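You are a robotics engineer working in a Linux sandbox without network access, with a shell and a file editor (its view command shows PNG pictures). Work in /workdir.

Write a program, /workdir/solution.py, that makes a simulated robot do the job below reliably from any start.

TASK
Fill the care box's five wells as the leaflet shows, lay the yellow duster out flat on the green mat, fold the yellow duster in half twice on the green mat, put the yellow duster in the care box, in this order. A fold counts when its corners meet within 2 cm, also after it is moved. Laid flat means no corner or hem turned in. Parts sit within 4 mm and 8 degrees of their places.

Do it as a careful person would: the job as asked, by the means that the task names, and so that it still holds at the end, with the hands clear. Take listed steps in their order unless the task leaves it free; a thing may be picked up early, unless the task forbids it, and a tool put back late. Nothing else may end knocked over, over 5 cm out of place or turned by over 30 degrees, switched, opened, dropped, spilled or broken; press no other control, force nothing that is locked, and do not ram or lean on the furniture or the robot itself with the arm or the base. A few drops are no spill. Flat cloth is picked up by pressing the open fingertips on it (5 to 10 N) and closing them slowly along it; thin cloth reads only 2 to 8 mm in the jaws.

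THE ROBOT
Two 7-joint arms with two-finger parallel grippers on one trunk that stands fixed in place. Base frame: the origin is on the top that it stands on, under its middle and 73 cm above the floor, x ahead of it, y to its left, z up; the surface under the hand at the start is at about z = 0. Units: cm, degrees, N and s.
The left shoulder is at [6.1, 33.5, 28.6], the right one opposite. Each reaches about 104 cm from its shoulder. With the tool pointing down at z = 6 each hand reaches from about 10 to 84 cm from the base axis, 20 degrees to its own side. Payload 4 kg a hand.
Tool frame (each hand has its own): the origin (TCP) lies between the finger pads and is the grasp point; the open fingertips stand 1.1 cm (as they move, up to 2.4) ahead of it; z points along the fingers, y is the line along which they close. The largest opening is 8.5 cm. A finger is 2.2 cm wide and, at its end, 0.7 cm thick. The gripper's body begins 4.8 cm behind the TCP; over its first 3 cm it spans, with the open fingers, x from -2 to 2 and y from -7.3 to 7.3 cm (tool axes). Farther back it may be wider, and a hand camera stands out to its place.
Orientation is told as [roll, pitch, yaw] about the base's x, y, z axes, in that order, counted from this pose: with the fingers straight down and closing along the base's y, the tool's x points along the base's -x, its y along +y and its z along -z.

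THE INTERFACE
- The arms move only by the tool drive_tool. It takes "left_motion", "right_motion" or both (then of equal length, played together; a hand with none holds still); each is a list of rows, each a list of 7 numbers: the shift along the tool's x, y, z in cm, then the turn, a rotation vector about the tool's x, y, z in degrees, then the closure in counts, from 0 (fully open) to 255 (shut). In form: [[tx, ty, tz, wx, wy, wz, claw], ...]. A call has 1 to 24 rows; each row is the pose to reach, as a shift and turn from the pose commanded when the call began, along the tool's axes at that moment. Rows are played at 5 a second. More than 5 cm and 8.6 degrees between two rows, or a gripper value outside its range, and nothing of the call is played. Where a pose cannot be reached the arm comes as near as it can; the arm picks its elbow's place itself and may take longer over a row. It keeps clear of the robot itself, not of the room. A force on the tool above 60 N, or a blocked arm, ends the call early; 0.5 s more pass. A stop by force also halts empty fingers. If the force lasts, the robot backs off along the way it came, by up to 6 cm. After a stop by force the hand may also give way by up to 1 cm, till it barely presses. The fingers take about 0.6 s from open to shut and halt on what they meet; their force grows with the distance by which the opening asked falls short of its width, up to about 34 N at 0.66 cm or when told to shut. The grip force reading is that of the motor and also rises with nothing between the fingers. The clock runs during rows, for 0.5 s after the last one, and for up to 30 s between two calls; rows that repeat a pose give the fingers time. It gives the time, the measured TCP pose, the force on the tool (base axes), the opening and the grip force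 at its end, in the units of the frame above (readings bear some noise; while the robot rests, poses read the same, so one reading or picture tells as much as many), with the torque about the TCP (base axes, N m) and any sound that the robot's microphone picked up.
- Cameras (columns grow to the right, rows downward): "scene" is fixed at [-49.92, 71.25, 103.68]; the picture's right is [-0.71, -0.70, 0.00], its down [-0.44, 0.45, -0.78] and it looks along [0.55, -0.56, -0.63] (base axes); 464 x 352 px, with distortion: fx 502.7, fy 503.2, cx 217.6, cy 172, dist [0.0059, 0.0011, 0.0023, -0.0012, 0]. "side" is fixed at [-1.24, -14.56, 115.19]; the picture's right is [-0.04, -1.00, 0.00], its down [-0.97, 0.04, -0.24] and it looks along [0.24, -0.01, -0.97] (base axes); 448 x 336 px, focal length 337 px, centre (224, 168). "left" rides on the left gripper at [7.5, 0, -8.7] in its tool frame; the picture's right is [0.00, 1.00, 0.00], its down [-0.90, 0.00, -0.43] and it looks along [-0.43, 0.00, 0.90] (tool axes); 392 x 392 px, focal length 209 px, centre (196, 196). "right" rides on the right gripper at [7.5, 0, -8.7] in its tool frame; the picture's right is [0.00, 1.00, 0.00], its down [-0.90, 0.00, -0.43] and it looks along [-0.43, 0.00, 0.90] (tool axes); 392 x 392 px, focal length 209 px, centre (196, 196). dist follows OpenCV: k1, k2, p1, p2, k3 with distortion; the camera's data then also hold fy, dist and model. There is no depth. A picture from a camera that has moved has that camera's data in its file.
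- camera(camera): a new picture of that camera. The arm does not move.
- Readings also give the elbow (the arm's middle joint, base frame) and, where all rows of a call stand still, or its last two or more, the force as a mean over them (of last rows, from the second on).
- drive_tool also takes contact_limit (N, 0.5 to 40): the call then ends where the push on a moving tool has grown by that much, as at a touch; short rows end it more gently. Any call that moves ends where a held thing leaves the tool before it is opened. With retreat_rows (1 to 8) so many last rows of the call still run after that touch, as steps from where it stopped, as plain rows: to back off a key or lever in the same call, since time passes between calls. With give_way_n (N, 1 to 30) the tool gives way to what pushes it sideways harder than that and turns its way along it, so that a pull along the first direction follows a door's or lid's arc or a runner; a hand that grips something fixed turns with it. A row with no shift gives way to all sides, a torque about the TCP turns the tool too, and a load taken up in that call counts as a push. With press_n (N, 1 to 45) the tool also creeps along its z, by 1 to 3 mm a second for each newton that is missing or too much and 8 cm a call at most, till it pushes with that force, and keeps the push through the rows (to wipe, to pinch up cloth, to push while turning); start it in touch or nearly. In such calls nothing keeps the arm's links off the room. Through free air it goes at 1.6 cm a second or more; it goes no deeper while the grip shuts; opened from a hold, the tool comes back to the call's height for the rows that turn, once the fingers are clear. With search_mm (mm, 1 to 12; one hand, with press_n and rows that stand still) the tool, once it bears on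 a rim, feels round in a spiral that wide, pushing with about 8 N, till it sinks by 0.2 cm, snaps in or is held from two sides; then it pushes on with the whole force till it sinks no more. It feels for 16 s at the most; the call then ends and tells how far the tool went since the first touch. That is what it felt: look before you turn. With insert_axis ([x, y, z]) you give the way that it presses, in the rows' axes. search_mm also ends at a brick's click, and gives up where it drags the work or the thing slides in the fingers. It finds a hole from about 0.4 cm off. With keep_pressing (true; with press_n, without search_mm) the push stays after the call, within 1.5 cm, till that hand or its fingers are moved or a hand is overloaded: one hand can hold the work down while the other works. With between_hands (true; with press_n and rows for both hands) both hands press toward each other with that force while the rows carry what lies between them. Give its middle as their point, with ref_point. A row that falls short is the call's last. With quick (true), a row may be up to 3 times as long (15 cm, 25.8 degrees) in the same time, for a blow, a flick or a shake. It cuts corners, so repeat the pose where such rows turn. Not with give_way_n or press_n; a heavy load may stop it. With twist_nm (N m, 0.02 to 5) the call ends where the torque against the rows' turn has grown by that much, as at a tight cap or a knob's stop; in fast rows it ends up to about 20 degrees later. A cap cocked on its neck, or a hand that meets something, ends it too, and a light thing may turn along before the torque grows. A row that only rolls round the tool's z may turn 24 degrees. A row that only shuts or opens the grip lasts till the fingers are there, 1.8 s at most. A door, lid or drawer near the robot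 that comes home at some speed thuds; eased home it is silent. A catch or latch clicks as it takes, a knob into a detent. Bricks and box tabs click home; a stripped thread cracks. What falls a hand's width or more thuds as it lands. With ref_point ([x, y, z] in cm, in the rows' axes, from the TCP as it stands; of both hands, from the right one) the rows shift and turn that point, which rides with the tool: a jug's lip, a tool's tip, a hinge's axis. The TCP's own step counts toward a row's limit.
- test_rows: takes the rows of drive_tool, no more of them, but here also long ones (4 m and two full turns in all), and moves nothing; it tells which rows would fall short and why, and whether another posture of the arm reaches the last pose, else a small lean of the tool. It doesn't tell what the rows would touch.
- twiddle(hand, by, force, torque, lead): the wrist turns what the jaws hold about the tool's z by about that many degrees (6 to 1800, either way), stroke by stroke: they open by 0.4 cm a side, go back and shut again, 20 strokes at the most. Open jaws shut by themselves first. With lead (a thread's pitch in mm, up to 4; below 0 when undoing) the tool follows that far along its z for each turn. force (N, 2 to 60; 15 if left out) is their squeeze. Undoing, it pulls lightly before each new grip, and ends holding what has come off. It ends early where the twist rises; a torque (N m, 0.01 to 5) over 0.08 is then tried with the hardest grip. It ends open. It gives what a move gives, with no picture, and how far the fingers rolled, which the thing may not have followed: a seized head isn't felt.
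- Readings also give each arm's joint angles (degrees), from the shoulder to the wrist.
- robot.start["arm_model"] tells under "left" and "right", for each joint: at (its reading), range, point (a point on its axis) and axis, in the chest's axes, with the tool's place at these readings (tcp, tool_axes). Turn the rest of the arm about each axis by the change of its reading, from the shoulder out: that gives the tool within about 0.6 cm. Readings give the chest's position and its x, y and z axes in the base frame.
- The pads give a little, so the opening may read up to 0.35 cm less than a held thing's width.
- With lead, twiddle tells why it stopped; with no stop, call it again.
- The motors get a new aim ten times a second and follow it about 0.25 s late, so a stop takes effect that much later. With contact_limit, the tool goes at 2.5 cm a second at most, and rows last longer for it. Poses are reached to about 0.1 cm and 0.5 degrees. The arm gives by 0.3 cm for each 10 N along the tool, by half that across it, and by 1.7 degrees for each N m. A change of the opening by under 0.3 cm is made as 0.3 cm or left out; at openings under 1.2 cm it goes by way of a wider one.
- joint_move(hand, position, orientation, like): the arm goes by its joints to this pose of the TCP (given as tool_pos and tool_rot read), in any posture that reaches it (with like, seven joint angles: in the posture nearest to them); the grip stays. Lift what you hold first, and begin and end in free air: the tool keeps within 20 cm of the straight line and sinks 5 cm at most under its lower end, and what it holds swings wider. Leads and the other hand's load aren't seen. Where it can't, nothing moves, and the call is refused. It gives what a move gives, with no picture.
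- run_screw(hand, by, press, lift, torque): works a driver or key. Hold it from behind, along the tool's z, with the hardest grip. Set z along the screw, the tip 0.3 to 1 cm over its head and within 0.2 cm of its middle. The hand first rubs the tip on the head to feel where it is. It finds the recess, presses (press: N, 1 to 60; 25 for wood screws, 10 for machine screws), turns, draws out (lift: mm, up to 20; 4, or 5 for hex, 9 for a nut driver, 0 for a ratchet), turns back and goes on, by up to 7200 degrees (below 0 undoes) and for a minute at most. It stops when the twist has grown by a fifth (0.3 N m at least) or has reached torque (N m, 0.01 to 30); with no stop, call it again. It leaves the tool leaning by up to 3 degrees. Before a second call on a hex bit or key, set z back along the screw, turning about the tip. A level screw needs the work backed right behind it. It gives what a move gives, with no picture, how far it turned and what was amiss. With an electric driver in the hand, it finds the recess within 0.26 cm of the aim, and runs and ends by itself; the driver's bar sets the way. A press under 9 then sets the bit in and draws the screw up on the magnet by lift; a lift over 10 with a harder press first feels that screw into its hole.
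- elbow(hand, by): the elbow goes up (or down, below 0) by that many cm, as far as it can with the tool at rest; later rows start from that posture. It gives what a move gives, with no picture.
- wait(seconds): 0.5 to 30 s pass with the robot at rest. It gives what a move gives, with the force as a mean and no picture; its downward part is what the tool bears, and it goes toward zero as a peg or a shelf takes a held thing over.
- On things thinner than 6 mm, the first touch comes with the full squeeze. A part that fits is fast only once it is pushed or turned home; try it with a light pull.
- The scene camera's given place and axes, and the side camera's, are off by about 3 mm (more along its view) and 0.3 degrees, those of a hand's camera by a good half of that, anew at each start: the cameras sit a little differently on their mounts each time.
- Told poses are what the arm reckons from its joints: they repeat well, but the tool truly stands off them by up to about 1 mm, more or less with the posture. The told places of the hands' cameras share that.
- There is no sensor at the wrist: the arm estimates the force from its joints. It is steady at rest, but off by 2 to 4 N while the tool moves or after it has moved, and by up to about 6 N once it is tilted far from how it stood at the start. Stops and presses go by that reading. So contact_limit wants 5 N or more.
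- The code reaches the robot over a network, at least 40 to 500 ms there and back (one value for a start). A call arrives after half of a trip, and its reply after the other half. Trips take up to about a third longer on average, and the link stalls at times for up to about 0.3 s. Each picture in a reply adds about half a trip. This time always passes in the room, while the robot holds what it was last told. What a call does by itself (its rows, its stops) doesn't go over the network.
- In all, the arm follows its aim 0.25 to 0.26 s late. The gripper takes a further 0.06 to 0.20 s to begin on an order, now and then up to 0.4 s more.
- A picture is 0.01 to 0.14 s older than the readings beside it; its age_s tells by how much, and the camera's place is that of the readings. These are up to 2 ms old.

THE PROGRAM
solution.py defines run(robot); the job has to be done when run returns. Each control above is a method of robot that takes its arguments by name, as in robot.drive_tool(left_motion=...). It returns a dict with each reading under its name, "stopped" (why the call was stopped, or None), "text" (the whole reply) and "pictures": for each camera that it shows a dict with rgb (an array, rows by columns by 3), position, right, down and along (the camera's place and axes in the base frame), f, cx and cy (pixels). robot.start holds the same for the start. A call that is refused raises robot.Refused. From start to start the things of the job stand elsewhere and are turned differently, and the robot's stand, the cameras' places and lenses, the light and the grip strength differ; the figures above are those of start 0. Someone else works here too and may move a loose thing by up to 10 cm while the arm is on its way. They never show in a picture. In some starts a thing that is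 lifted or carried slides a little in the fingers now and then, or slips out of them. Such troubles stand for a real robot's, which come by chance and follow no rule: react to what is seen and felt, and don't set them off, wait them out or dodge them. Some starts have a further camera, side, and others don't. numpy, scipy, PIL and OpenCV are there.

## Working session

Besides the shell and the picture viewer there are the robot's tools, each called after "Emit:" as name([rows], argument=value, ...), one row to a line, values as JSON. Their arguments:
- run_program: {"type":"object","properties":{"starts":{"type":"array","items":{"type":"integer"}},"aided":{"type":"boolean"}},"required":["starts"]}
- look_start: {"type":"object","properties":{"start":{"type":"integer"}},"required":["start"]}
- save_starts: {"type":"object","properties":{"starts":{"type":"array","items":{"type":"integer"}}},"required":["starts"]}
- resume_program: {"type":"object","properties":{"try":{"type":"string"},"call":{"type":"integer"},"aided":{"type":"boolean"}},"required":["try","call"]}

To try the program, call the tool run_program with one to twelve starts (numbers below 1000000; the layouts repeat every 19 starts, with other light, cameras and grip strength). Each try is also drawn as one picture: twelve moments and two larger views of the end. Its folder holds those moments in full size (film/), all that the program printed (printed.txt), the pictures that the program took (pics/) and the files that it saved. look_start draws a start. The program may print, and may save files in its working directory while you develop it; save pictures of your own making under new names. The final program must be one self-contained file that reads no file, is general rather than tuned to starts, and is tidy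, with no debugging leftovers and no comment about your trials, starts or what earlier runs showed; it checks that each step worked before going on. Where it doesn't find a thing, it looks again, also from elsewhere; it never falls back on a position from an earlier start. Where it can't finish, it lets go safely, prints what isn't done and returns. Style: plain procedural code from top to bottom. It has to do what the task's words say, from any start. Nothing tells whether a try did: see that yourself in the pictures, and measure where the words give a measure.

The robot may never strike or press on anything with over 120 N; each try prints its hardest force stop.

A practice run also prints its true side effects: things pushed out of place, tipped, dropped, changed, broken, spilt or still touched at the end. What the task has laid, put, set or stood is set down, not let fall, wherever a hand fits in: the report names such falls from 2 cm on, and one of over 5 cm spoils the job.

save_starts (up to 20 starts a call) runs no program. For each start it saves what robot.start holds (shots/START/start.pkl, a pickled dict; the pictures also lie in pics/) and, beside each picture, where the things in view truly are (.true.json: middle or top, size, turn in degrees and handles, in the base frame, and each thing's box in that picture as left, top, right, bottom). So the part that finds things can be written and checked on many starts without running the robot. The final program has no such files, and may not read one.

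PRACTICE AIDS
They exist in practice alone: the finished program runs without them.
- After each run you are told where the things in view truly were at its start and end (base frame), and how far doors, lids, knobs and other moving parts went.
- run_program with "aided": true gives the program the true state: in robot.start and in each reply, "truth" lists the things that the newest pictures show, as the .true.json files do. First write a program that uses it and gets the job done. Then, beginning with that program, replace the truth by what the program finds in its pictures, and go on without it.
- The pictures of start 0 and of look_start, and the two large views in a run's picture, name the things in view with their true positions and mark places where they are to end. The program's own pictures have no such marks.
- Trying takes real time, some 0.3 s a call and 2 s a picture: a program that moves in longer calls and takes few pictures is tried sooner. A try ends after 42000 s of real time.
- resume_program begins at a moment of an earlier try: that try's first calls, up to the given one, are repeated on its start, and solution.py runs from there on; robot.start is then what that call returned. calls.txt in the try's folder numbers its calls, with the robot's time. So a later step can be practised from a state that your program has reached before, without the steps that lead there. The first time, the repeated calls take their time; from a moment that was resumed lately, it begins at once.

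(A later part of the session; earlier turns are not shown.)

```bash
cd /workdir; cat s/cloth.py
```

```text
# ---------------------------------------------------------------- seeing the duster

SIDE = 31.2                                 # of the duster
NEAREST = 15.0                              # hanging cloth is clear of the robot's feet from here on
THIN, TWO_LAYERS = 0.1, 0.34                # the least that the jaws read on it
CELL, PACE = 0.2, 0.25                      # grain of a top view; step along an outline


def on_mat(x, y, z=0):
    return S['mat'][0] + turn(UP, S['mat'][1]) @ [x, y, z]


def on_cloth(place, layers=1):
    return at(place, floor_under(place[None])[0] + 0.25 * layers - 0.1)


def yellow(rgb):
    r, g, b = np.moveaxis(blur(rgb, 0.8), -1, 0)
    excess = (r + g) / 2 - b
    purity = excess / (r + 10)
    core = (purity > 0.45) & (g > 0.65 * r) & (g < 1.05 * r) & (excess > 40)
    if core.sum() < 50:
        return core
    return (r > 0.97 * g) & (g > 0.65 * r) & ((excess > 0.5 * np.median(excess[core])) | (purity > 0.42) & (excess > 25))


def trace(pic, centre, z=0.4):
    """The duster in a picture: its outline counterclockwise, how creased it looks along that, and whether all is in view."""
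    steps = np.arange(-44, 44, CELL)
    places = np.stack(np.meshgrid(centre[0] + steps, centre[1] + steps, [z], indexing='ij'), axis=-1)[:, :, 0]
    uv = project(pic, places)
    rgb, shown = sample(pic['rgb'].astype(np.float32), uv), sample(pic['open'], uv) > 0.9
    mask = cv2.morphologyEx((yellow(rgb) & shown).astype(np.uint8), cv2.MORPH_CLOSE, np.ones((3, 3)))
    loop = max(cv2.findContours(mask, cv2.RETR_EXTERNAL, cv2.CHAIN_APPROX_NONE)[0], key=cv2.contourArea, default=None)
    if loop is None or cv2.contourArea(loop) * CELL ** 2 < 60:
        return None
    inner = cv2.erode(cv2.drawContours(np.zeros_like(mask), [loop], 0, 1, -1), np.ones((5, 5))).astype(np.float32)

    def local_mean(image, cm):
        return blur(image * inner, cm / CELL) / (blur(inner, cm / CELL) + 1e-6)

    tone = np.log(rgb + 25)
    creases = local_mean(sum(np.abs(local_mean(t, 0.3) - local_mean(t, 1.2)) for t in (tone[..., 1], tone[..., 2])), 2)
    cells = tuple(loop[::-1, 0, ::-1].T)
    line = ndimage.gaussian_filter1d(np.column_stack([places[cells], creases[cells]]), 1.5, axis=0, mode='wrap')
    line = line if area(line) > 0 else line[::-1]
    run = np.cumsum(np.linalg.norm((line - np.roll(line, 1, 0))[:, :2], axis=1))
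    line = np.stack([np.interp(np.arange(0, run[-1], PACE), run, column, period=run[-1]) for column in line.T], axis=1)
    return dict(outline=line[:, :3] * [1, 1, 0], creases=line[:, 3], whole=cv2.erode(shown * np.uint8(1), np.ones((5, 5)))[cells].all())


def area(outline):
    return float(np.sum(outline[:, 0] * np.roll(outline[:, 1], -1) - outline[:, 1] * np.roll(outline[:, 0], -1)) / 2)


def bends(outline, near, far):
    """At each point of an outline: the inner angle between the stretches near to far cm either way, and its middle heading."""
    back, on = (np.roll(outline, s * int(far / PACE), 0) - np.roll(outline, s * int(near / PACE), 0) for s in (1, -1))
    angle = np.degrees(np.arctan2(np.cross(on, back)[:, 2], (on * back).sum(axis=1))) % 360
    return angle, np.degrees(np.arctan2(on[:, 1], on[:, 0])) + angle / 2


def tips(outline):
    angle = bends(outline, 0, 2)[0]
    return np.flatnonzero((angle == ndimage.minimum_filter1d(angle, 21, mode='wrap')) & (angle < 145))


def rectangle(outline):
    """The least rectangle round an outline: its middle, its yaw, its depth along that and its width."""
    yaw = (cv2.minAreaRect(outline[:, :2].astype(np.float32))[2] + 45) % 90 - 45
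    local = outline @ turn(UP, yaw)
    return turn(UP, yaw) @ (local.max(axis=0) + local.min(axis=0)) / 2, yaw, *np.ptp(local, axis=0)[:2]


def corners(outline):
    """Where the lines along an outline's four sides meet: far left, near left, near right, far right."""
    ends = np.linalg.norm(frame(*rectangle(outline), 0, 99)[:, None] - outline, axis=2).argmin(axis=1)
    lines = []
    for a, b in zip(np.roll(ends, 1), ends):
        run = outline[(a + np.arange(10, max((b - a) % len(outline) - 10, 12))) % len(outline), :2]
        normal = np.linalg.svd(run - run.mean(axis=0))[2][1]
        lines.append([*normal, -normal @ run.mean(axis=0)])
    meets = np.cross(lines, np.roll(lines, -1, 0))
    return meets / (meets[:, 2:] + 1e-9) * [1, 1, 0]


def measures(outline):
    """An outline's sides (far, left, near, right), and how far it stays from each of their corners."""
    points = corners(outline)
    return np.linalg.norm(points - np.roll(points, 1, 0), axis=1), np.linalg.norm(points[:, None] - outline, axis=2).min(axis=1)


def lies_on_mat(outline):
    return np.abs((outline - S['mat'][0]) @ turn(UP, S['mat'][1]))[:, :2].max() < 21


def stand_by(hand):
    """Takes a hand off the mat."""
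    if hand == 'left':
        park(hand)
    else:
        travel(hand, leaning(hand, at([24, S['mat'][0][1] - 36], 24), 0))


def look_at_duster(centre, height=52, hand='left', tag='look'):
    """The whole duster from above. Looks from other places till it is in view."""
    z, elsewhere = max(centre[2], 0.4), [on_mat(-4, 26), on_mat(0, 0), on_mat(2, -30), on_mat(10, 24), on_mat(-16, 40)]
    for attempt in range(8):
        stand_by(other(hand))
        pose = eye_pose(hand, at(centre, height), 0, 8)
        shape = pose and travel(hand, pose) and trace(picture(hand, tag), centre, z)
        if shape and (shape['whole'] or attempt > 2):
            du(tag); log('area %.0f' % area(shape['outline']), 'sides, cuts', *(m.round(1) for m in measures(shape['outline'])))  #D
            for either in HANDS:
                straighten(either)
            return shape
        log('LOOK AGAIN', centre, bool(pose), bool(shape))  #D
        centre = rectangle(shape['outline'])[0] if shape else elsewhere[attempt % len(elsewhere)]
        hand, height = 'left' if centre[1] > on_mat(0, -20)[1] else 'right', min(height + 10, 52)
    raise Failed('the duster is nowhere to be seen')


# ---------------------------------------------------------------- holding cloth

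def at_tips(tip, R):
    """The pose in which the lowest edge of the fingertips is at the height of tip."""
    return tip - TIP * R[:, 2] + 1.1 * abs(R[2, 0]) * UP, R


def leaning(hand, tip, yaw, away=ORIGIN):
    """A pose for the fingertips, the wrist leaning by the vector away (degrees) and along the arm as its reach needs."""
    base = Rot.from_rotvec(np.cross(UP, away), degrees=True).as_matrix() @ downward(yaw)
    side, best = np.cross(tip - SHOULDER[hand], UP), (-np.inf, None)
    for angle in sorted(range(-44, 70, 2), key=abs):
        pose = at_tips(tip, turn(side, angle) @ base)
        best = max(best, (slack(hand, *pose), pose), key=lambda b: b[0])
        if best[0] > 1:
            break
    return best[1]


def limbs(hand, p, R):
    """Balls (x, y, z, radius) that cover a hand, its camera and its arm."""
    local = np.array([[0, 1.6, 0, 1.6], [0, -1.6, 0, 1.6], [0, 3.5, -5.5, 2.8], [0, -3.5, -5.5, 2.8], [7.5, 0, -10.5, 3.4],
                      *([0, 0, -z, 4.4] for z in (10, 15, 20, 25, WRIST))])
    q = np.radians(posture(hand, p, R)[0])
    wrist = p - WRIST * R[:, 2]
    elbow = SHOULDER[hand] + UPPER_ARM * (np.sin(q[1]) * way(heading(wrist - SHOULDER[hand])) + np.cos(q[1]) * UP)
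    return np.vstack([np.column_stack([p + local[:, :3] @ R.T, local[:, 3]]), np.linspace([*wrist, 4.6], [*elbow, 5], 6)[1:],
                      np.linspace([*elbow, 5], [*SHOULDER[hand], 5.5], 7)[1:]])


def hold_poses(hand, grip, keys, slant=0):
    """A hand's poses for keys (middle, spin, widening) of a pair of hands; grip is its (offset from their middle, yaw).

    The right wrist leans to the right by slant degrees at least.
    """
    offset, yaw = grip
    span, poses = 2 * np.linalg.norm(offset), []
    for middle, spin, more in keys:
        out = turn(UP, spin) @ offset * 2 / max(span, 1)
        tip = middle + out * (span + more) / 2
        across = max(slant, np.clip(1.8 * (tip[1] - 12), 0, 36) * np.clip((tip[2] - 1.2) / 7, 0, 1) * out[0] ** 2) * (hand == 'right')
        poses.append(leaning(hand, tip, yaw + spin, out * np.clip(1.5 * (25 - span - more), 0, 19) + across * way(-90)))
    return poses


def pinch_choices(hand, spot, middle, keys, points):
    """The ways, as (cost, pose, yaw, balls), for a hand to pinch at a spot and to follow keys.

    A spot is a place, a closing line, how strictly that is meant, and any shifts that the hand is to make there.
    """
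    place, closing, strictness, *shifts = spot
    choices = []
    for yaw in closing + 90 + np.arange(0, 360, 15):
        cost = strictness * abs(wrap(2 * (yaw - closing - 90))) / 2
        later = hold_poses(hand, (at(place - middle, 0), yaw), keys) if cost < 100 else None
        if later is None or any(slack(hand, *pose) < 0 or clearance(*pose, 4, points) < 0.5 for pose in later):
            continue
        rolls = [posture(hand, *pose)[0][6] for pose in later]
        for tilt in (0, 8, -8, 16, -16, 24, -24, 32, -32, 40):
            p, R = at_tips(place, downward(yaw, tilt))
            roll = np.array([posture(hand, p, R)[0][6]] + rolls)
            if (np.abs(np.diff(roll)).max(initial=0) < 170
                    and all(min(slack(hand, p + shift + z * UP, R) for z in (0, 7)) >= 0 and clearance(p + shift, R, 5, points) > 0.5
                            for shift in [ORIGIN] + shifts)):
                strain = abs(tilt) + 0.04 * np.abs(roll).max() + 0.5 * max(0, np.abs(roll).max() - 130)
                choices.append((cost + strain, (p, R), yaw, [limbs(hand, *pose) for pose in [(p, R)] + later]))
    return sorted(choices, key=lambda choice: choice[0])[:70]


def pinch_plans(spots, lift, lay, margin=5):
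    """Ways for one hand or both to pinch at spots and to follow the keys of lift and lay clear of each other.

    The cheapest comes first; each of the others has a wrist turned differently.
    """
    middle, points = np.mean([spot[0] for spot in spots.values()], axis=0), obstacles()
    choices = [pinch_choices(hand, spot, middle, [lift[-1], lay[-1]], points) for hand, spot in spots.items()]
    if not all(choices):
        return
    costs = sum(np.meshgrid(*([choice[0] for choice in c] for c in choices), indexing='ij'))
    yaws = np.array(np.meshgrid(*([choice[2] for choice in c] for c in choices), indexing='ij'))
    if len(choices) == 2:
        a, b = (np.array([choice[3] for choice in c]) for c in choices)
        room = np.array([(np.linalg.norm(balls[:, :, None, :3] - b[:, :, None, :, :3], axis=-1)
                          - balls[:, :, None, 3] - b[:, :, None, :, 3]).min(axis=(1, 2, 3)) for balls in a])
        costs = costs + np.where(room < 1.5, np.inf, 8 * np.maximum(0, margin - room))
    for _ in range(4):
        if costs.min() < np.inf:
            best = {hand: c[k] for hand, c, k in zip(spots, choices, np.unravel_index(np.argmin(costs), costs.shape))}
            yield dict(cost=costs.min(), lift=lift, lay=lay, poses={hand: choice[1] for hand, choice in best.items()},
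                       grips={hand: (at(spots[hand][0] - middle, 0), choice[2]) for hand, choice in best.items()})
            costs[np.all([np.abs(wrap(y - choice[2])) < 40 for y, choice in zip(yaws, best.values())], axis=0)] = np.inf


def reach_down(plan, gap):
    """Sets the fingertips just above the cloth, if the arms can follow the whole plan. Returns whether it did."""
    poses = plan['poses']
    log('GRIPS', *(p + TIP * R[:, 2] for p, R in poses.values()), 'cost %.0f spin %.0f' % (plan['cost'], plan['lift'][-1][1]), *[(round(wrap(g[1])), round(np.degrees(np.arcsin(poses[h][1][2, 0])))) for h, g in plan['grips'].items()])  #D
    ways, points = {}, obstacles()
    for hand, (p, R) in poses.items():
        beside = p + 9 * UP + unit(SHOULDER[hand] * [0, 1, 0]) * 10 * (len(poses) - 1)
        roomy = all(clearance(place, R, 8.5, points) > 1 for place in np.linspace(at(beside, 16), p + 6 * UP, 5))
        path = next(ways_to(hand, (beside if roomy and slack(hand, beside, R) > 0 else p + 9 * UP, R)), None)
        if path is None:
            return False
        ways[hand] = path[:-1] + [(p + 6 * UP, R, claw(gap))]
    return (reachable({hand: path + [poses[hand]] + hold_poses(hand, plan['grips'][hand], plan['lift'])
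                       + hold_poses(hand, plan['grips'][hand], plan['lay'], plan.get('slant', 0)) for hand, path in ways.items()})
            and move(ways, hold=2) and move({hand: [(p + 0.3 * UP, R)] for hand, (p, R) in poses.items()}, step=2.5))


def first_reached(plans, gap):
    return next((plan for plan in plans if reach_down(plan, gap)), None)


def shorter(gap):
    """By how much the fingers reach less far when they are wide open."""
    return 0.215 * max(0, gap - 4.6)


def pinch(hands, gap, force, pinning=None):
    """Presses the open fingertips on the cloth, shuts them along it and lifts a little.

    With pinning, a direction for each hand, the finger on that side stays where it is and the other sweeps up to it.
    """
    for wait in (3, 0, 0):
        gaps = [gap] * wait + list(np.linspace(gap, 0, max(7, int(gap) + 2))[1:]) + [0]
        if play({hand: [(S['aim'][hand][0] + (gap - g) / 2 * (pinning[hand] if pinning else 0) + (shorter(gap) - shorter(g)) * UP,
                         S['aim'][hand][1], claw(g) if g else SHUT) for g in gaps] for hand in hands}, press_n=force):
            break
        gap = max(reading(hand, 'finger_gap') for hand in hands)
    pinched = [reading(hand, 'finger_gap') for hand in hands]  #D
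    play({hand: [(measured(hand)[0] + z * UP, S['aim'][hand][1], SHUT) for z in (0.2, 0.2, 0.7, 1.4, 2.2, 2.2)] for hand in hands})
    log('pinched', pinched, [reading(hand, 'finger_gap') for hand in hands], 'gap %.1f F %.0f' % (gap, force))  #D


def holds_cloth(hands):
    return all(reading(hand, 'finger_gap') > THIN for hand in hands)


def release(hands, gap=4.5):
    play({hand: [(p - min(s, 3) * R[:, 2] + max(s - 3, 0) * UP, R, claw(gap)) for s in (0, 0, 0, 1, 3, 6, 10)]
          for hand, (p, R) in S['aim'].items() if hand in hands})


def take_cloth(poses, centre, gap, force, least=1.5 * THIN):
    """Pinches the cloth in each hand; one that finds too little tries again nearer to centre. Returns whether all hold some."""
    pinch(list(poses), gap, force)
    for hand, (p, R) in poses.items():
        for attempt in (1, 2, 3):
            if reading(hand, 'finger_gap') < least:
                stay([hand], [SHUT] + [claw(gap + 0.3 * attempt)] * 3, [-1.2, -1.2, -1.2, 0.5])
                move({hand: [(p + 0.4 * attempt * way(heading(centre - p - TIP * R[:, 2])) + 0.3 * UP, R)]}, step=1)
                pinch([hand], gap + 0.3 * attempt, force + 2)
    if holds_cloth(poses):
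        return True
    release(list(poses))
    return False


def swing(grips, keys, step=4.5, slant=0, **options):
    """Takes the hands through keys (middle, spin, widening), also if one loses the cloth. Returns whether they got through."""
< truncated lines 284-286 >
.../ 20, abs(b[2] - a[2]) / 6, 0.1)))
        fine += [[u + (v - u) * (k + 1) / count for u, v in zip(a, b)] for k in range(count)]
    ways = {hand: hold_poses(hand, grip, fine, slant) for hand, grip in grips.items()}
    for _ in range(3):
        if move(ways, step=step, **options):
            return True
        if 'left the tool' not in S['last']['text'] or 'contact_limit' in options:
            break
        nearest = np.argmin(sum(np.linalg.norm([p - S['aim'][hand][0] for p, R in ways[hand]], axis=1) for hand in ways))
        ways = {hand: path[nearest:] for hand, path in ways.items()}
    return False


def lift_keys(start, top, spin, more=0):
    """Keys from the table up to top, turning by spin on the way."""
    return [(at(start, 8), 0, 0), (at(0.7 * start + 0.3 * top, 0.75 * top[2] + 1), 0.3 * spin, 0),
            (at(0.3 * start + 0.7 * top, top[2] + 1), 0.7 * spin, more), (top, spin, more)]


def lay_way(end, toward, length, run):
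    """Places through which the top of a hanging cloth goes, so that its lower hem trails and it comes to lie straight."""
    return [at(end - s * way(toward), z) for s, z in ((run, length + 2.5), (run - 1, length + 0.9), (run - 9, length - 1.5), (3.5, 2.6), (0, 1.1))]


def lay_plans(spots, places, spin, more=0, margin=5):
    start = np.mean([spot[0] for spot in spots.values()], axis=0)
    return pinch_plans(spots, lift_keys(start, places[0], spin, more), [(place, spin, more) for place in places[1:]], margin)


def lay(grips, keys, slant=0):
    """Draws the hanging cloth down onto the table."""
    if not swing(grips, keys, 3.2, slant):
        swing(grips, keys[-1:], 3.2)


# ---------------------------------------------------------------- spreading the duster

def tip_spot(outline, index):
    """A place for a pinch just inside a point of the outline, and the heading inward there."""
    angle, inward = (values[index] for values in bends(outline, 0.75, 4))
    depth = np.clip(1.7 / np.sin(np.radians(min(angle, 180)) / 2), 1.9, 3)
    return on_cloth(outline[index] + depth * way(inward)), inward


def hem_spot(outline, index, sense, depth, strictness):
    """A spot for a pinch across the edge that leaves a point of the outline counterclockwise (sense 1) or clockwise.

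    It lies beyond where that edge gets straight, because a corner that is turned in stays so once it has been squeezed.
    """
    angle = bends(outline, 0.75, 4)[0][index]
    if angle < 65:
        place, inward = tip_spot(outline, index)
        return place, inward, 0.3
    edge = outline[(index + sense * np.arange(48)) % len(outline)]
    depths = [sense * np.cross(unit(edge[k + 25] - edge[k]), edge[:k + 26] - edge[k])[:, 2] for k in range(22)]
    first = next((k for k, d in enumerate(depths) if np.abs(d[k:]).max() < 0.4 and d[0] >= 0.07 * k), 0)
    run = edge[first + 4:first + 20]
    along = unit(run[-4:].mean(axis=0) - run[:4].mean(axis=0))
    inward = sense * np.cross(UP, along)
    start = run.mean(axis=0) + along * (along @ (edge[first] - run.mean(axis=0)))
    aside = 2.3 if first > 2 or angle > 100 else np.clip(1.7 + depth / np.tan(np.radians(angle)), 1.7, 3)
    return on_cloth(start + aside * along + depth * inward), heading(inward), strictness


def thin_ends(shape):
    """Points of the outline that stand out and look like one layer; the best first."""
    outline = shape['outline']
    merit = np.linalg.norm(outline - outline.mean(axis=0), axis=1) - 200 * shape['creases']
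    merit -= [max([0] + [9 - dist(point, place) for place in S['held']]) for point in outline]
    peaks = np.flatnonzero(merit == ndimage.maximum_filter1d(merit, 41, mode='wrap'))
    near = [min(tips(outline), key=lambda k: dist(outline[k], outline[peak]), default=peak) for peak in peaks]
    return [k if dist(outline[k], outline[peak]) < 3 else peak
            for _, k, peak in sorted(zip(-merit[peaks], near, peaks))]


def leave_hem(hands, toward):
    """Opens the jaws on a hem that they have laid. If they are square to it they first tip it outward."""
    square = holds_cloth(hands) and all(abs(S['aim'][hand][1][:, 1] @ way(toward)) > 0.9 for hand in hands)
    tipping = turn(way(toward - 90), 25 * square)
    move({hand: [at_tips(at(p + TIP * R[:, 2], 1.05), tipping @ R)] for hand, (p, R) in S['aim'].items() if hand in hands}, step=0.7)
    out = tipping @ way(toward) * square
    play({hand: [(p + gap / 2 * out + z * UP, R, claw(gap)) for gap, z in zip([1.5, 3] + [4.5] * 6, (0, 0, 0, 0, 1, 3, 6, 10))]
          for hand, (p, R) in S['aim'].items() if hand in hands})


def drag_out(shape):
    """Hangs the duster from one point and trails it across the mat, so that a corner comes last. Returns whether it did."""
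    outline = shape['outline']
    places = [on_mat(2, y, z) for y, z in ((33, 45), (25, 41), (14, 32), (-10, 3), (-13, 2.3))]
    for index in thin_ends(shape)[:4]:
        spots = [hem_spot(outline, index, sense, 2.3, 0.5) for sense in (1, -1)]
        plans = [dict(plan, cost=plan['cost'] + extra) for spot in spots for spin, extra in ((wrap(90 - spot[1]), 0), (0, 25))
                 for plan in lay_plans({'left': spot}, places, spin)]
        plan = first_reached(sorted(plans, key=lambda plan: plan['cost'])[:5], 3.6)
        if plan:
            S.update(held=[outline[index]], trail=90, repeats=0)
            if not take_cloth(plan['poses'], outline.mean(axis=0), 3.6, 7):
                return False
            swing(plan['grips'], plan['lift'], hold=1)
            lay(plan['grips'], plan['lay'])
            leave_hem(['left'], -90)
            S['held'] = [places[-1]]
            return True
    return False


def hem_pairs(shape):
    """Stretches (cost, from, to) of the outline that may be a hem, with a corner at one end at least; the likeliest first."""
    outline, count, ends = shape['outline'], len(shape['outline']), tips(shape['outline'])
    doubt = 100 * shape['creases'] + 10
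    doubt[ends] += np.minimum(0.3 * np.abs(bends(outline, 0, 2)[0][ends] - 100), 9) - 10
    depth = outline @ way(S['trail'])
    doubt[ends] -= 4 * (depth[ends] > depth.max() - 3)
    pairs = set()
    for a in ends:
        for sense in (1, -1):
            options = []
            for steps in range(int(14 / PACE), min(int(40 / PACE), count // 2)):
                run = (a + sense * np.arange(steps + 1)) % count
                b, chord = run[-1], outline[run[-1]] - outline[a]
                span = np.linalg.norm(chord)
                if 15 < span < 33.5 and (b in ends or steps % 6 == 0):
                    bulge = sense * np.cross(outline[run] - outline[a], chord / span)[:, 2]
                    held = sum(any(dist(outline[k], place) < 7 for place in S['held']) for k in (a, b))
                    parallel = abs(chord @ way(S['trail'])) < 0.5 * span
                    cost = (doubt[a] + doubt[b] + 0.5 * min(doubt[a], doubt[b]) + 3 * bulge.max() - 3 * bulge.min()
                            + max(0, 30.5 - span) + (0, 0, 12)[held] + 5 * S['repeats'] * parallel * (span < 29.5)
                            + 15 * sum(dist(outline[k], place) < 5 for k in (a, b) for place in S['missed']))
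                    options.append((round(cost, 1), *(a, b)[::sense]))
            pairs.update(sorted(options)[:1])
    return sorted(pairs)


def hem_plans(outline, a, b, depth):
    """The ways for both hands to take a stretch of the outline and to lay the duster out behind it, the stretch leading."""
    out = heading(outline[b] - outline[a]) - 90
    spots = [hem_spot(outline, k, sense, depth, 0.8 if area(outline) > 0.55 * SIDE ** 2 else 0.5) for k, sense in ((a, 1), (b, -1))]
    span = dist(spots[0][0], spots[1][0])
    length = float(np.hypot(27.7, max(0, 27 - span)))
    for toward, (right, left) in ((0, spots), (180, spots[::-1])):
        spin = wrap(toward - out)
        x = max(on_mat(13.5, 0)[0], NEAREST + length + 9) if toward == 0 else max(on_mat(-13.5, 0)[0], NEAREST + 6)
        places = lay_way(at([x, on_mat(0, max(span, 24) / 2 - 14)[1]], 0), toward, length, length + 9)
        for plan in lay_plans({'left': left, 'right': right}, places, spin) if abs(spin) < 125 else ():
            yield dict(plan, cost=plan['cost'] + 0.1 * abs(spin), span=span, toward=toward, ends=outline[[a, b]])


def draw_taut(plan):
    """Moves the left hand away from the right one till the cloth pulls on that. Returns by how much."""
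    top, spin, _ = plan['lift'][-1]
    most, rest = 33 - plan['span'], reading('right', 'wrist_force')[1]
    p, R = measured('left')
    for _ in range(3):
        done = swing({'left': plan['grips']['left']}, [(top + most / 2 * way(90), spin, most)], step=0.5, contact_limit=5)
        pull = reading('right', 'wrist_force')[1] - rest
        log('pull %.1f' % pull, [reading(h, 'finger_gap') for h in HANDS])  #D
        if done or pull > 1.3 or not holds_cloth(HANDS):
            break
    after = measured('left')
    more = (after[0] + TIP * after[1][:, 2] - p - TIP * R[:, 2])[1]
    log('taut %.1f -> %.1f' % (plan['span'], plan['span'] + more))  #D
    return more - 0.8


def wipe(strokes, force, widening=0):
    """Slides each hand's pressed fingertips along its stroke (place, shift). Returns whether the arms could."""
    spots = {hand: (on_cloth(place), heading(shift), 2 if widening else 0.3, shift) for hand, (place, shift) in strokes.items()}
    keys = [(at(spots['left'][0] + spots['right'][0], 16) / 2, 0, 0)]
    if not first_reached(pinch_plans(spots, keys, keys), 1.3):
        return False
    shares = [0, 0, *np.linspace(0, 1, 10), 1, 1]
    play({hand: [(S['aim'][hand][0] + f * shift - 0.15 * max(0, f * widening - 2.7) * UP, S['aim'][hand][1], claw(1.3 + f * widening))
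                 for f in shares] for hand, (_, shift) in strokes.items()}, press_n=force)
    play({hand: [(measured(hand)[0] + z * UP, R, S['claw'][hand]) for z in (1, 3, 6, 10)] for hand, (p, R) in S['aim'].items()})
    return True


def corner_stroke(outline, index, inset, length):
    points = corners(outline)
    out = unit(points[index] - points.mean(axis=0))
    return points[index] - inset * out, length * out


def smooth_corners(outline):
    """Strokes the corners flat, two at a time: the inner finger stays, the outer one slides out over the corner."""
    insets = np.maximum(5.5, 2 * measures(outline)[1] + 1.5)
    for pair in ((0, 3), (1, 2)):
        wipe({hand: corner_stroke(outline, k, insets[k], 2.75) for hand, k in zip(HANDS, pair)}, 4, 5.5)


def unroll(outline, index):
    """Draws the duster away from a corner that is tucked under, pressing on that so that the mat holds it back."""
    cut, hand = measures(outline)[1][index], HANDS[index // 2]
    place, shift = corner_stroke(outline, index, cut + 1.1, -min(2 * cut + 1.5, 6.5))
    for inset in (3, 6, 9):
        strokes = {hand: (place, shift), other(hand): (corner_stroke(outline, index - 2, inset, 0)[0], shift)}
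        if wipe({either: strokes[either] for either in HANDS}, 5):
            break


def slide_onto_mat(outline):
    """Draws the flat duster toward the middle of the mat by its two leading corners."""
    shift = 0.8 * (S['mat'][0] - corners(outline).mean(axis=0))
    for inset in (2.5, 5, 8):
        if wipe({hand: (corner_stroke(outline, k, inset, 0)[0], shift) for hand, k in zip(HANDS, (0, 3) if shift[0] > 0 else (1, 2))}, 5):
            break


def lay_out(shape, gap, force, inset):
    """Lifts the duster by its likeliest hem, draws that taut and lays the rest out behind it. Returns whether it did."""
    outline, plans = shape['outline'], []
    for cost, a, b in hem_pairs(shape)[:5]:
        if sum(rank < cost for rank, plan in plans) < 6:
            plans += [(cost + 0.08 * plan['cost'], plan) for plan in hem_plans(outline, a, b, gap / 2 + inset)]
    plan = first_reached((plan for _, plan in sorted(plans, key=lambda p: p[0])[:12]), gap)
    if plan is None:
        return False
    log('LAY span %.1f to %d' % (plan['span'], plan['toward']), 'var', gap, force, inset)  #D
    if not take_cloth(plan['poses'], outline.mean(axis=0), gap, force):
        S['missed'] += list(plan['ends'])
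        return False
    swing(plan['grips'], plan['lift'], hold=2)
    more = draw_taut(plan) if plan['span'] < 26.8 and holds_cloth(HANDS) else np.clip(27.9 - plan['span'], 0.2, 0.6)
    du('hang')  #D
    lay(plan['grips'], [(at(place, max(place[2], 2.3)) + more / 2 * way(90), spin, more) for place, spin, _ in plan['lay']])
    du('laid')  #D
    leave_hem(HANDS, plan['toward'])
    S.update(held=[measured(hand)[0] for hand in HANDS], trail=plan['toward'] + 180, missed=[],
             repeats=(S['repeats'] if abs(plan['lift'][-1][1]) < 40 else 0) + 1)
    return True


def flatten(shape, allowance):
    """Smooths a duster that is nearly flat, and mends what little is left. Returns how it lies then and whether that will do."""
    for attempt in range(7):
        outline = shape['outline']
        sides, cuts = measures(outline)
        even = attempt > 0 and sides.min() > 30.1 - allowance and area(outline) > 945 - 25 * allowance
        square = cuts.max() < 0.9 + allowance / 2
        if even and square and lies_on_mat(outline):
            return shape, True
        if sides.min() < 28.5 or area(outline) < 905 or attempt == 6:
            break
        if even and square:
            log('SLIDE')  #D
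            slide_onto_mat(outline)
        elif attempt in (1, 3) and not square:
            log('UNROLL', cuts.argmax())  #D
            unroll(outline, cuts.argmax())
        elif attempt in (0, 2, 4):
            smooth_corners(outline)
        else:
            break
        shape = look_at_duster(on_mat(0, 0), tag='smooth')
    return shape, False


def spread(shape):
    """Lays the duster out flat on the mat. Returns its outline.

    Where a lay brings no gain the jaws had several layers, so the next one takes another bite.
    """
    S.update(missed=[], repeats=0)
    bites = ((4.2, 7, 0.3), (2.8, 5, 0), (3, 4, 1.2))
    lays = stalls = smoothings = 0
    for _ in range(24):
        if area(shape['outline']) > 905 and measures(shape['outline'])[0].min() > 28.5:
            shape, flat = flatten(shape, min(0.2 * smoothings, 0.8))
            if flat:
                return shape['outline']
            smoothings += 1
        if time.time() - T0 > LIMIT: raise Failed('time')  #D
        share = area(shape['outline']) / SIDE ** 2
        hang = share < 0.45 and lays % 4 == 0 or len(S['missed']) > 4
        done = drag_out(shape) if hang else lay_out(shape, *(bites[stalls % 3] if share < 0.7 else (4.2, 7, -0.1)))
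        if not done:
            S['missed'] += [ORIGIN]
        elif hang:
            S['missed'] = []
        lays = lays + done if share < 0.45 else 1
        shape = look_at_duster(on_mat(2, 5 * hang) if done else rectangle(shape['outline'])[0], tag='op')
        stalls = 0 if hang or area(shape['outline']) / SIDE ** 2 > share + 0.15 else stalls + 1
    raise Failed('the duster does not come to lie flat')
```

```bash
cd /workdir; cat s/motion.py s/debug.py s/main.py
```

```text
"""Fills the care box's wells, spreads the duster, folds it twice and puts it in the box."""
import cv2
import numpy as np
from scipy import ndimage, spatial
from scipy.spatial.transform import Rotation as Rot

UP = np.array([0.0, 0.0, 1.0])
HANDS = ('left', 'right')
SHOULDER = {'left': np.array([6.0, 33.0, 28.6]), 'right': np.array([6.0, -33.0, 28.6])}
UPPER_ARM, FOREARM, WRIST = 42.1, 31.4, 30.95
TIP = 2.35                                  # fingertips ahead of the TCP, jaws half shut or less
EYE = np.array([7.5, 0.0, -8.7])            # hand camera in the tool frame
ZERO_POSE = np.diag([-1.0, 1.0, -1.0])
SHUT = 255

S = {}                                      # robot, newest readings, commanded poses, things found


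class Failed(Exception):
    """A step could not be done."""


# ---------------------------------------------------------------- geometry

def unit(v):
    return np.asarray(v, float) / np.linalg.norm(v)


def wrap(angle):
    return (angle + 180) % 360 - 180


def heading(v):
    return float(np.degrees(np.arctan2(v[1], v[0])))


def way(angle):
    return np.array([np.cos(np.radians(angle)), np.sin(np.radians(angle)), 0.0])


def at(p, z):
    return np.array([p[0], p[1], z], float)


def dist(a, b):
    return float(np.hypot(a[0] - b[0], a[1] - b[1]))


def turn(axis, angle):
    return Rot.from_rotvec(unit(axis) * angle, degrees=True).as_matrix()


def downward(yaw, tilt=0):
    """Tool axes with the camera on the side yaw, the fingers tilted toward that side about their closing line."""
    c, s = np.cos(np.radians(tilt)), np.sin(np.radians(tilt))
    return np.stack([c * way(yaw) + s * UP, way(yaw - 90), s * way(yaw) - c * UP], axis=1)


def lean_and_yaw(R):
    axis = np.cross(-UP, R[:, 2])
    size = np.linalg.norm(axis)
    lean = axis / size * np.arctan2(size, -R[2, 2]) if size > 1e-9 else axis
    return lean, heading(Rot.from_rotvec(-lean).apply(R[:, 0]))


def ring(centre, radius, z, count=16):
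    a = np.linspace(0, 2 * np.pi, count, endpoint=False)
    return np.stack([centre[0] + radius * np.cos(a), centre[1] + radius * np.sin(a), np.full(count, float(z))], axis=1)


def frame(centre, yaw, length, width, z, step=1.0):
    """Points along the sides of a level rectangle, counterclockwise."""
    corners = [at(centre, z) + u * length / 2 * way(yaw) + v * width / 2 * way(yaw + 90)
               for u, v in ((1, 1), (-1, 1), (-1, -1), (1, -1), (1, 1))]
    return np.vstack([np.linspace(a, b, int(np.ceil(dist(a, b) / step)), endpoint=False)
                      for a, b in zip(corners, corners[1:])])


# ---------------------------------------------------------------- the arms

def posture(hand, p, R):
    """Elbow-up joint angles for a pose, and the distance from shoulder to wrist."""
    w = p - WRIST * R[:, 2] - SHOULDER[hand]
    span = np.linalg.norm(w)
    a, b, d = UPPER_ARM, FOREARM, np.clip(span, 12, UPPER_ARM + FOREARM - 0.01)
    q1 = np.arctan2(w[1], w[0])
    q2 = np.arccos(w[2] / span) - np.arccos((a * a + d * d - b * b) / (2 * a * d))
    q4 = np.pi - np.arccos((a * a + b * b - d * d) / (2 * a * b))
    M = (turn(UP, np.degrees(q1)) @ turn([0, 1, 0], np.degrees(q2 + q4))).T @ R * [-1, -1, 1]
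    q5, q6, q7 = np.arctan2(M[1, 2], M[0, 2]), np.arccos(np.clip(M[2, 2], -1, 1)), np.arctan2(M[2, 1], -M[2, 0])
    s = 1 if hand == 'left' else -1
    return np.degrees([-s * q1, q2, 0, q4, s * q5, q6, s * q7]), span


def slack(hand, p, R):
    """How far inside its comfortable range the arm is at a pose, in cm; below 0 when outside."""
    q, span = posture(hand, p, R)
    return min(span - 27.5, 70.5 - span, (105 - q[5]) / 3, (166 - abs(q[6])) / 8, (150 - abs(q[4])) / 8)


def reading(hand, name):
    return S['last'][hand + '_' + name]


def measured(hand):
    R = Rot.from_euler('xyz', reading(hand, 'tool_rot'), degrees=True).as_matrix() @ ZERO_POSE
    return np.array(reading(hand, 'tool_pos'), float), R


def claw(gap):
    return float(np.interp(gap, [0, 4.17, 5.24, 8.52], [229, 126.5, 100, 0]))


def begin(robot):
    S.update(robot=robot, last=robot.start, parts={}, seated=set(), done=0)
    if 'clock' not in robot.start: S['last'] = robot.wait(seconds=0.5)  #D
    S['aim'] = {hand: measured(hand) for hand in HANDS}
    S['claw'] = {hand: claw(reading(hand, 'finger_gap')) for hand in HANDS}


def rows_for(hand, path):
    """Rows for poses, counted from the commanded one; a turn past half a circle goes on the same way round."""
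    (p0, R0), rows, spin = S['aim'][hand], [], np.zeros(3)
    for p, R, closure in path:
        short = Rot.from_matrix(R0.T @ R).as_rotvec(degrees=True)
        spin = min(short, short - 360 * short / max(np.linalg.norm(short), 1e-9), key=lambda v: np.linalg.norm(v - spin))
        rows.append([float(value) for value in (*R0.T @ (p - p0), *spin, closure)])
    return rows


def play(paths, **options):
    """Plays rows, given for each hand as (position, axes, closure). Returns whether all were reached.

    Rows count from the commanded pose. The note of that is set right whenever a hand has come to rest.
    """
    count = max(len(path) for path in paths.values())
    for k in range(0, count, 24):
        part = {hand: (path + path[-1:] * (count - len(path)))[k:k + 24] for hand, path in paths.items()}
        reply = S['last'] = S['robot'].drive_tool(**{h + '_motion': rows_for(h, part[h]) for h in part}, **options)
        S['calls'] += 1  #D
        short = bool(reply['stopped']) or 'short' in reply['text']
        if short: log('SHORT', *[measured(h)[0] for h in part], ' '.join(l[:130] for l in said(reply) if 'allow a turn' not in l))  #D
        for hand, path in part.items():
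            p, R, S['claw'][hand] = path[-1]
            here, axes = measured(hand)
            resting = len(path) > 1 and np.allclose(path[-2][0], p) and np.allclose(path[-2][1], R)
            if not short and 'press_n' not in options and np.linalg.norm(here - p) > 0.6: log('LAG', hand, p, here - p)  #D
            if 'press_n' in options and not reply['stopped']:
                p, R = here + 0.03 * options['press_n'] * axes[:, 2], axes
            elif short or resting:
                p, R = here, axes
            S['aim'][hand] = (p, R)
        if short:
            return False
    return True


def move(ways, step=4.5, hold=0, **options):
    """Moves the hands together through waypoints (position, axes[, closure])."""
    count = max(len(w) for w in ways.values())
    points = {hand: [(*S['aim'][hand], S['claw'][hand])] for hand in ways}
    for hand, w in ways.items():
        for goal in w + w[-1:] * (count - len(w)):
            points[hand].append((goal[0], goal[1], goal[2] if len(goal) > 2 else points[hand][-1][2]))
    spins = {h: [Rot.from_matrix(a[1].T @ b[1]).as_rotvec() for a, b in zip(P, P[1:])] for h, P in points.items()}
    costs = [max(max(np.linalg.norm(P[i + 1][0] - P[i][0]) / step, np.degrees(np.linalg.norm(spins[h][i])) / 8, 1e-3)
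                 for h, P in points.items()) for i in range(count)]
    ends = np.concatenate([[0], np.cumsum(costs)])
    paths = {hand: [] for hand in ways}
    for t in np.linspace(0, ends[-1], int(np.ceil(ends[-1])) + 1)[1:]:
        i = min(np.searchsorted(ends, t) - 1, count - 1)
        f = (t - ends[i]) / costs[i]
        for hand, P in points.items():
            R = P[i][1] @ Rot.from_rotvec(spins[hand][i] * f).as_matrix()
            paths[hand].append((P[i][0] + f * (P[i + 1][0] - P[i][0]), R, P[i + 1][2]))
    return play({hand: path + path[-1:] * hold for hand, path in paths.items()}, **options)


def stay(hands, closures, rises=None, **options):
    """Works the jaws on the spot, or straight above it."""
    rises = [0] * len(closures) if rises is None else rises
    return play({h: [(S['aim'][h][0] + z * UP, S['aim'][h][1], c) for c, z in zip(closures, rises)] for h in hands},
                **options)


def settle(hand, pose, step=2.5):
    """Brings a hand to rest at a pose, as exactly as its readings tell."""
    for _ in range(3):
        move({hand: [pose]}, step=step, hold=2)
        if np.linalg.norm(S['aim'][hand][0] - pose[0]) < 0.06:
            break


def reachable(ways):
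    """Whether the hands can go together through their poses."""
    S['calls'] += 1  #D
    try:
        text = S['robot'].test_rows(**{hand + '_motion': rows_for(hand, [(*pose[:2], 0) for pose in poses])
                                       for hand, poses in ways.items()})['text']
    except S['robot'].Refused as e:
        log('TEST REFUSED', e)  #D
        return False
    if 'short' in text: log('TEST', text[:200])  #D
    return 'short' not in text


def route(hand, start, goal, bow=0, count=8):
    """Waypoints on which the wrist swings round the shoulder and the last joint keeps off its stop, bowed sideways."""
    ends = []
    for p, R in (start, goal):
        w = p - WRIST * R[:, 2] - SHOULDER[hand]
        lean, yaw = lean_and_yaw(R)
        ends.append([np.hypot(w[0], w[1]), heading(w), p[2], wrap(yaw - heading(w)), *turn(UP, -heading(w)) @ lean])
    poses = []
    for k, (radius, bearing, z, yaw, *lean) in enumerate(np.linspace(*ends, count + 1)[1:], 1):
        R = turn(UP, bearing) @ Rot.from_rotvec(lean).as_matrix() @ downward(yaw)
        aside = bow * np.sin(np.pi * k / count) * way(heading(goal[0] - start[0]) + 90)
        poses.append((at(SHOULDER[hand] + radius * way(bearing) + WRIST * R[:, 2] + aside, z), R))
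    return poses


def raised(pose, z):
    return at(pose[0], max(pose[0][2], z)), pose[1]


def repose(hand, pose):
    """Goes to a pose by the joints, ending elbow-up. Returns whether the arm did."""
    p, R = pose
    angles = Rot.from_matrix(R @ ZERO_POSE).as_euler('xyz', degrees=True)
    try:
        S['last'] = S['robot'].joint_move(hand=hand, position=p.tolist(), orientation=angles.tolist(),
                                          like=posture(hand, p, R)[0].tolist())
    except S['robot'].Refused as e:
        log('REFUSED', hand, p, e)  #D
        return False
    S['calls'] += 1  #D
    S['last'] = S['robot'].wait(seconds=0.5)
    S['calls'] += 1  #D
    S['aim'][hand] = measured(hand)
    return np.linalg.norm(S['aim'][hand][0] - p) < 1.5


def askew(hand):
    """How far the joints have wandered from the elbow-up posture, in degrees."""
    return np.abs(posture(hand, *measured(hand))[0] - reading(hand, 'joint angles')).max()


def straighten(hand):
    """Brings an arm whose hand is in free air back to the elbow-up posture, if it has wandered far from it."""
    if askew(hand) > 60:
        show(hand, 'ASKEW')  #D
        side = SHOULDER[hand] * [0, 1, 0] / 33
        places = [np.array([x, 0, z]) + y * side for x, y, z in ((42, 42, 34), (26, 68, 34), (50, 24, 36))]
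        any(repose(hand, pose) for pose in [S['aim'][hand]] + [(p, downward(heading(p - SHOULDER[hand]))) for p in places])


def ways_to(hand, goal, height=16, count=8):
    """Lists of waypoints to a pose, clear of the leaflet and no lower than height on the way."""
    start = raised(S['aim'][hand], height)
    for bow in (0, 12, -12, 24, -24):
        path = route(hand, start, raised(goal, height), bow, count)
        if all(clearance(*pose, 8.5, leaflet()) > 0.5 for pose in path):
            yield [start] + path + [goal]


def free_way(hand, goal, height=16):
    """The first way to a pose that the arm can follow, or None."""
    return next((path for path in ways_to(hand, goal, height) if reachable({hand: path})), None)


def travel(hand, goal, height=16):
    """Takes an empty hand to a pose, opening it on the way. Returns whether it got there."""
    path = free_way(hand, goal, height)
    if path and move({hand: path[:1] + [(*pose, 0) for pose in path[1:]]}):
        return True
    move({hand: [raised(S['aim'][hand], 26)]})
    stay([hand], [0])
    return repose(hand, raised(goal, 26)) and move({hand: [goal]})


def park(hand):
    """Takes a hand out of the other one's way."""
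    p, yaw = ([36, 52, 30], 25) if hand == 'left' else ([24, -70, 32], -60)
    pose = np.array(p, float), downward(yaw)
    if np.linalg.norm(S['aim'][hand][0] - p) > 3:
        travel(hand, pose)
    straighten(hand)


def other(hand):
    return HANDS[hand == 'left']


def eye_pose(hand, eye, yaw, tilt=0):
    """The pose that puts a hand's camera at eye, or as near below it as the arm reaches."""
    for drop in range(0, 30, 2):
        for more in (0, 6, 12, 18, 24):
            R = downward(yaw, tilt + more)
            z = eye[2] - drop
            p = at(eye, z) - way(yaw) * z * np.tan(np.radians(more)) - R @ EYE
            if slack(hand, p, R) >= 0:
                return p, R
    return None


def picture(hand, tag=None):
    reply = S['robot'].camera(camera=hand)
    keep(reply, hand, tag)  #D
    return study(reply['pictures'][hand], measured(hand), reading(hand, 'finger_gap'))


import pickle, time
np.set_printoptions(precision=2, suppress=True, linewidth=200)
LIMIT = 5200; T0 = time.time(); S.update(calls=0, n=0, truth={})
def log(*a):
    with open('log.txt', 'a') as f:
        print('[%5.1f|%4.0f|%d]' % (S['last']['clock'], time.time() - T0, S['calls']), *a, file=f)
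def said(r):
    return [l for l in r['text'].split('\n') if not l.startswith(('left_', 'right_', 'chest', 'clock', 'truth'))]
def keep(r, cam, tag):
    S['calls'] += 1; S['n'] += 1
    for t in r.get('truth') or []: S['truth'][t['name'] + (' top' if 'top' in t else '')] = t
    pickle.dump({'pic': r['pictures'][cam], 'truth': r.get('truth'), 'read': {k: v for k, v in S['last'].items() if k not in ('pictures', 'truth', 'text')}}, open('p%02d_%s.pkl' % (S['n'], tag or cam), 'wb'))
def show(h, tag=''):
    r = S['last']
    log(tag, h, r[h + '_tool_pos'], 'F', r[h + '_wrist_force'], 'gap', r[h + '_finger_gap'], 'gf', r[h + '_grip_force'], 'q', np.round(r[h + '_joint angles']).astype(int))
def shows(hands, tag=''):
    for h in hands: show(h, tag)
def true(name):
    for t in S['last'].get('truth') or []: S['truth'][t['name'] + (' top' if 'top' in t else '')] = t
    return S['truth'].get(name)
def du(tag=''):
    t = true('yellow duster')
    if t: log(tag, 'duster', t['own_corners'], t['top_z'], t['lies_open'])
NAMES = {'jar': 'beeswax jar', 'bottle': 'oak oil bottle', 'green pot': 'green touch-up pot', 'blue pot': 'blue touch-up pot', 'cork': 'cork block'}
def told(name):
    t = true(NAMES[name])
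    log('found', name, S['parts'][name], t and (t['centre'], t['yaw'], t['tilt']), np.round(S['fit'][:2], 2))


def pairs(tag):
    t = true('yellow duster')
    if t:
        C = np.array(t['own_corners']); log('RESULT', tag, sorted(round(float(np.linalg.norm(C[i] - C[j])), 1) for i in range(4) for j in range(i)))


# ---------------------------------------------------------------- the job

STEPS = ('fill the wells', 'lay the duster out flat', 'fold it twice', 'put it in the box')


def let_go_safely():
    """Lowers whatever a hand still holds till it rests, opens the hand and lifts it clear."""
    for hand in HANDS:
        p, R = S['aim'][hand] = measured(hand)
        gap = reading(hand, 'finger_gap')
        if S['claw'][hand] == SHUT and gap > THIN:
            move({hand: [(at(p, TIP + 1), R)]}, step=0.5, contact_limit=6)
            let_go(hand, min(gap + 2, 8.5))
        move({hand: [raised(S['aim'][hand], 20)]})


def run(robot):
    begin(robot)
    try:
        fill_wells()
        put_duster_away()
        log('DONE')  #D
    except (Failed, robot.Refused) as trouble:
        log('FAILED', trouble)  #D
        print(f"Not done: {', '.join(STEPS[S['done']:])} ({trouble}).")
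        let_go_safely()
```

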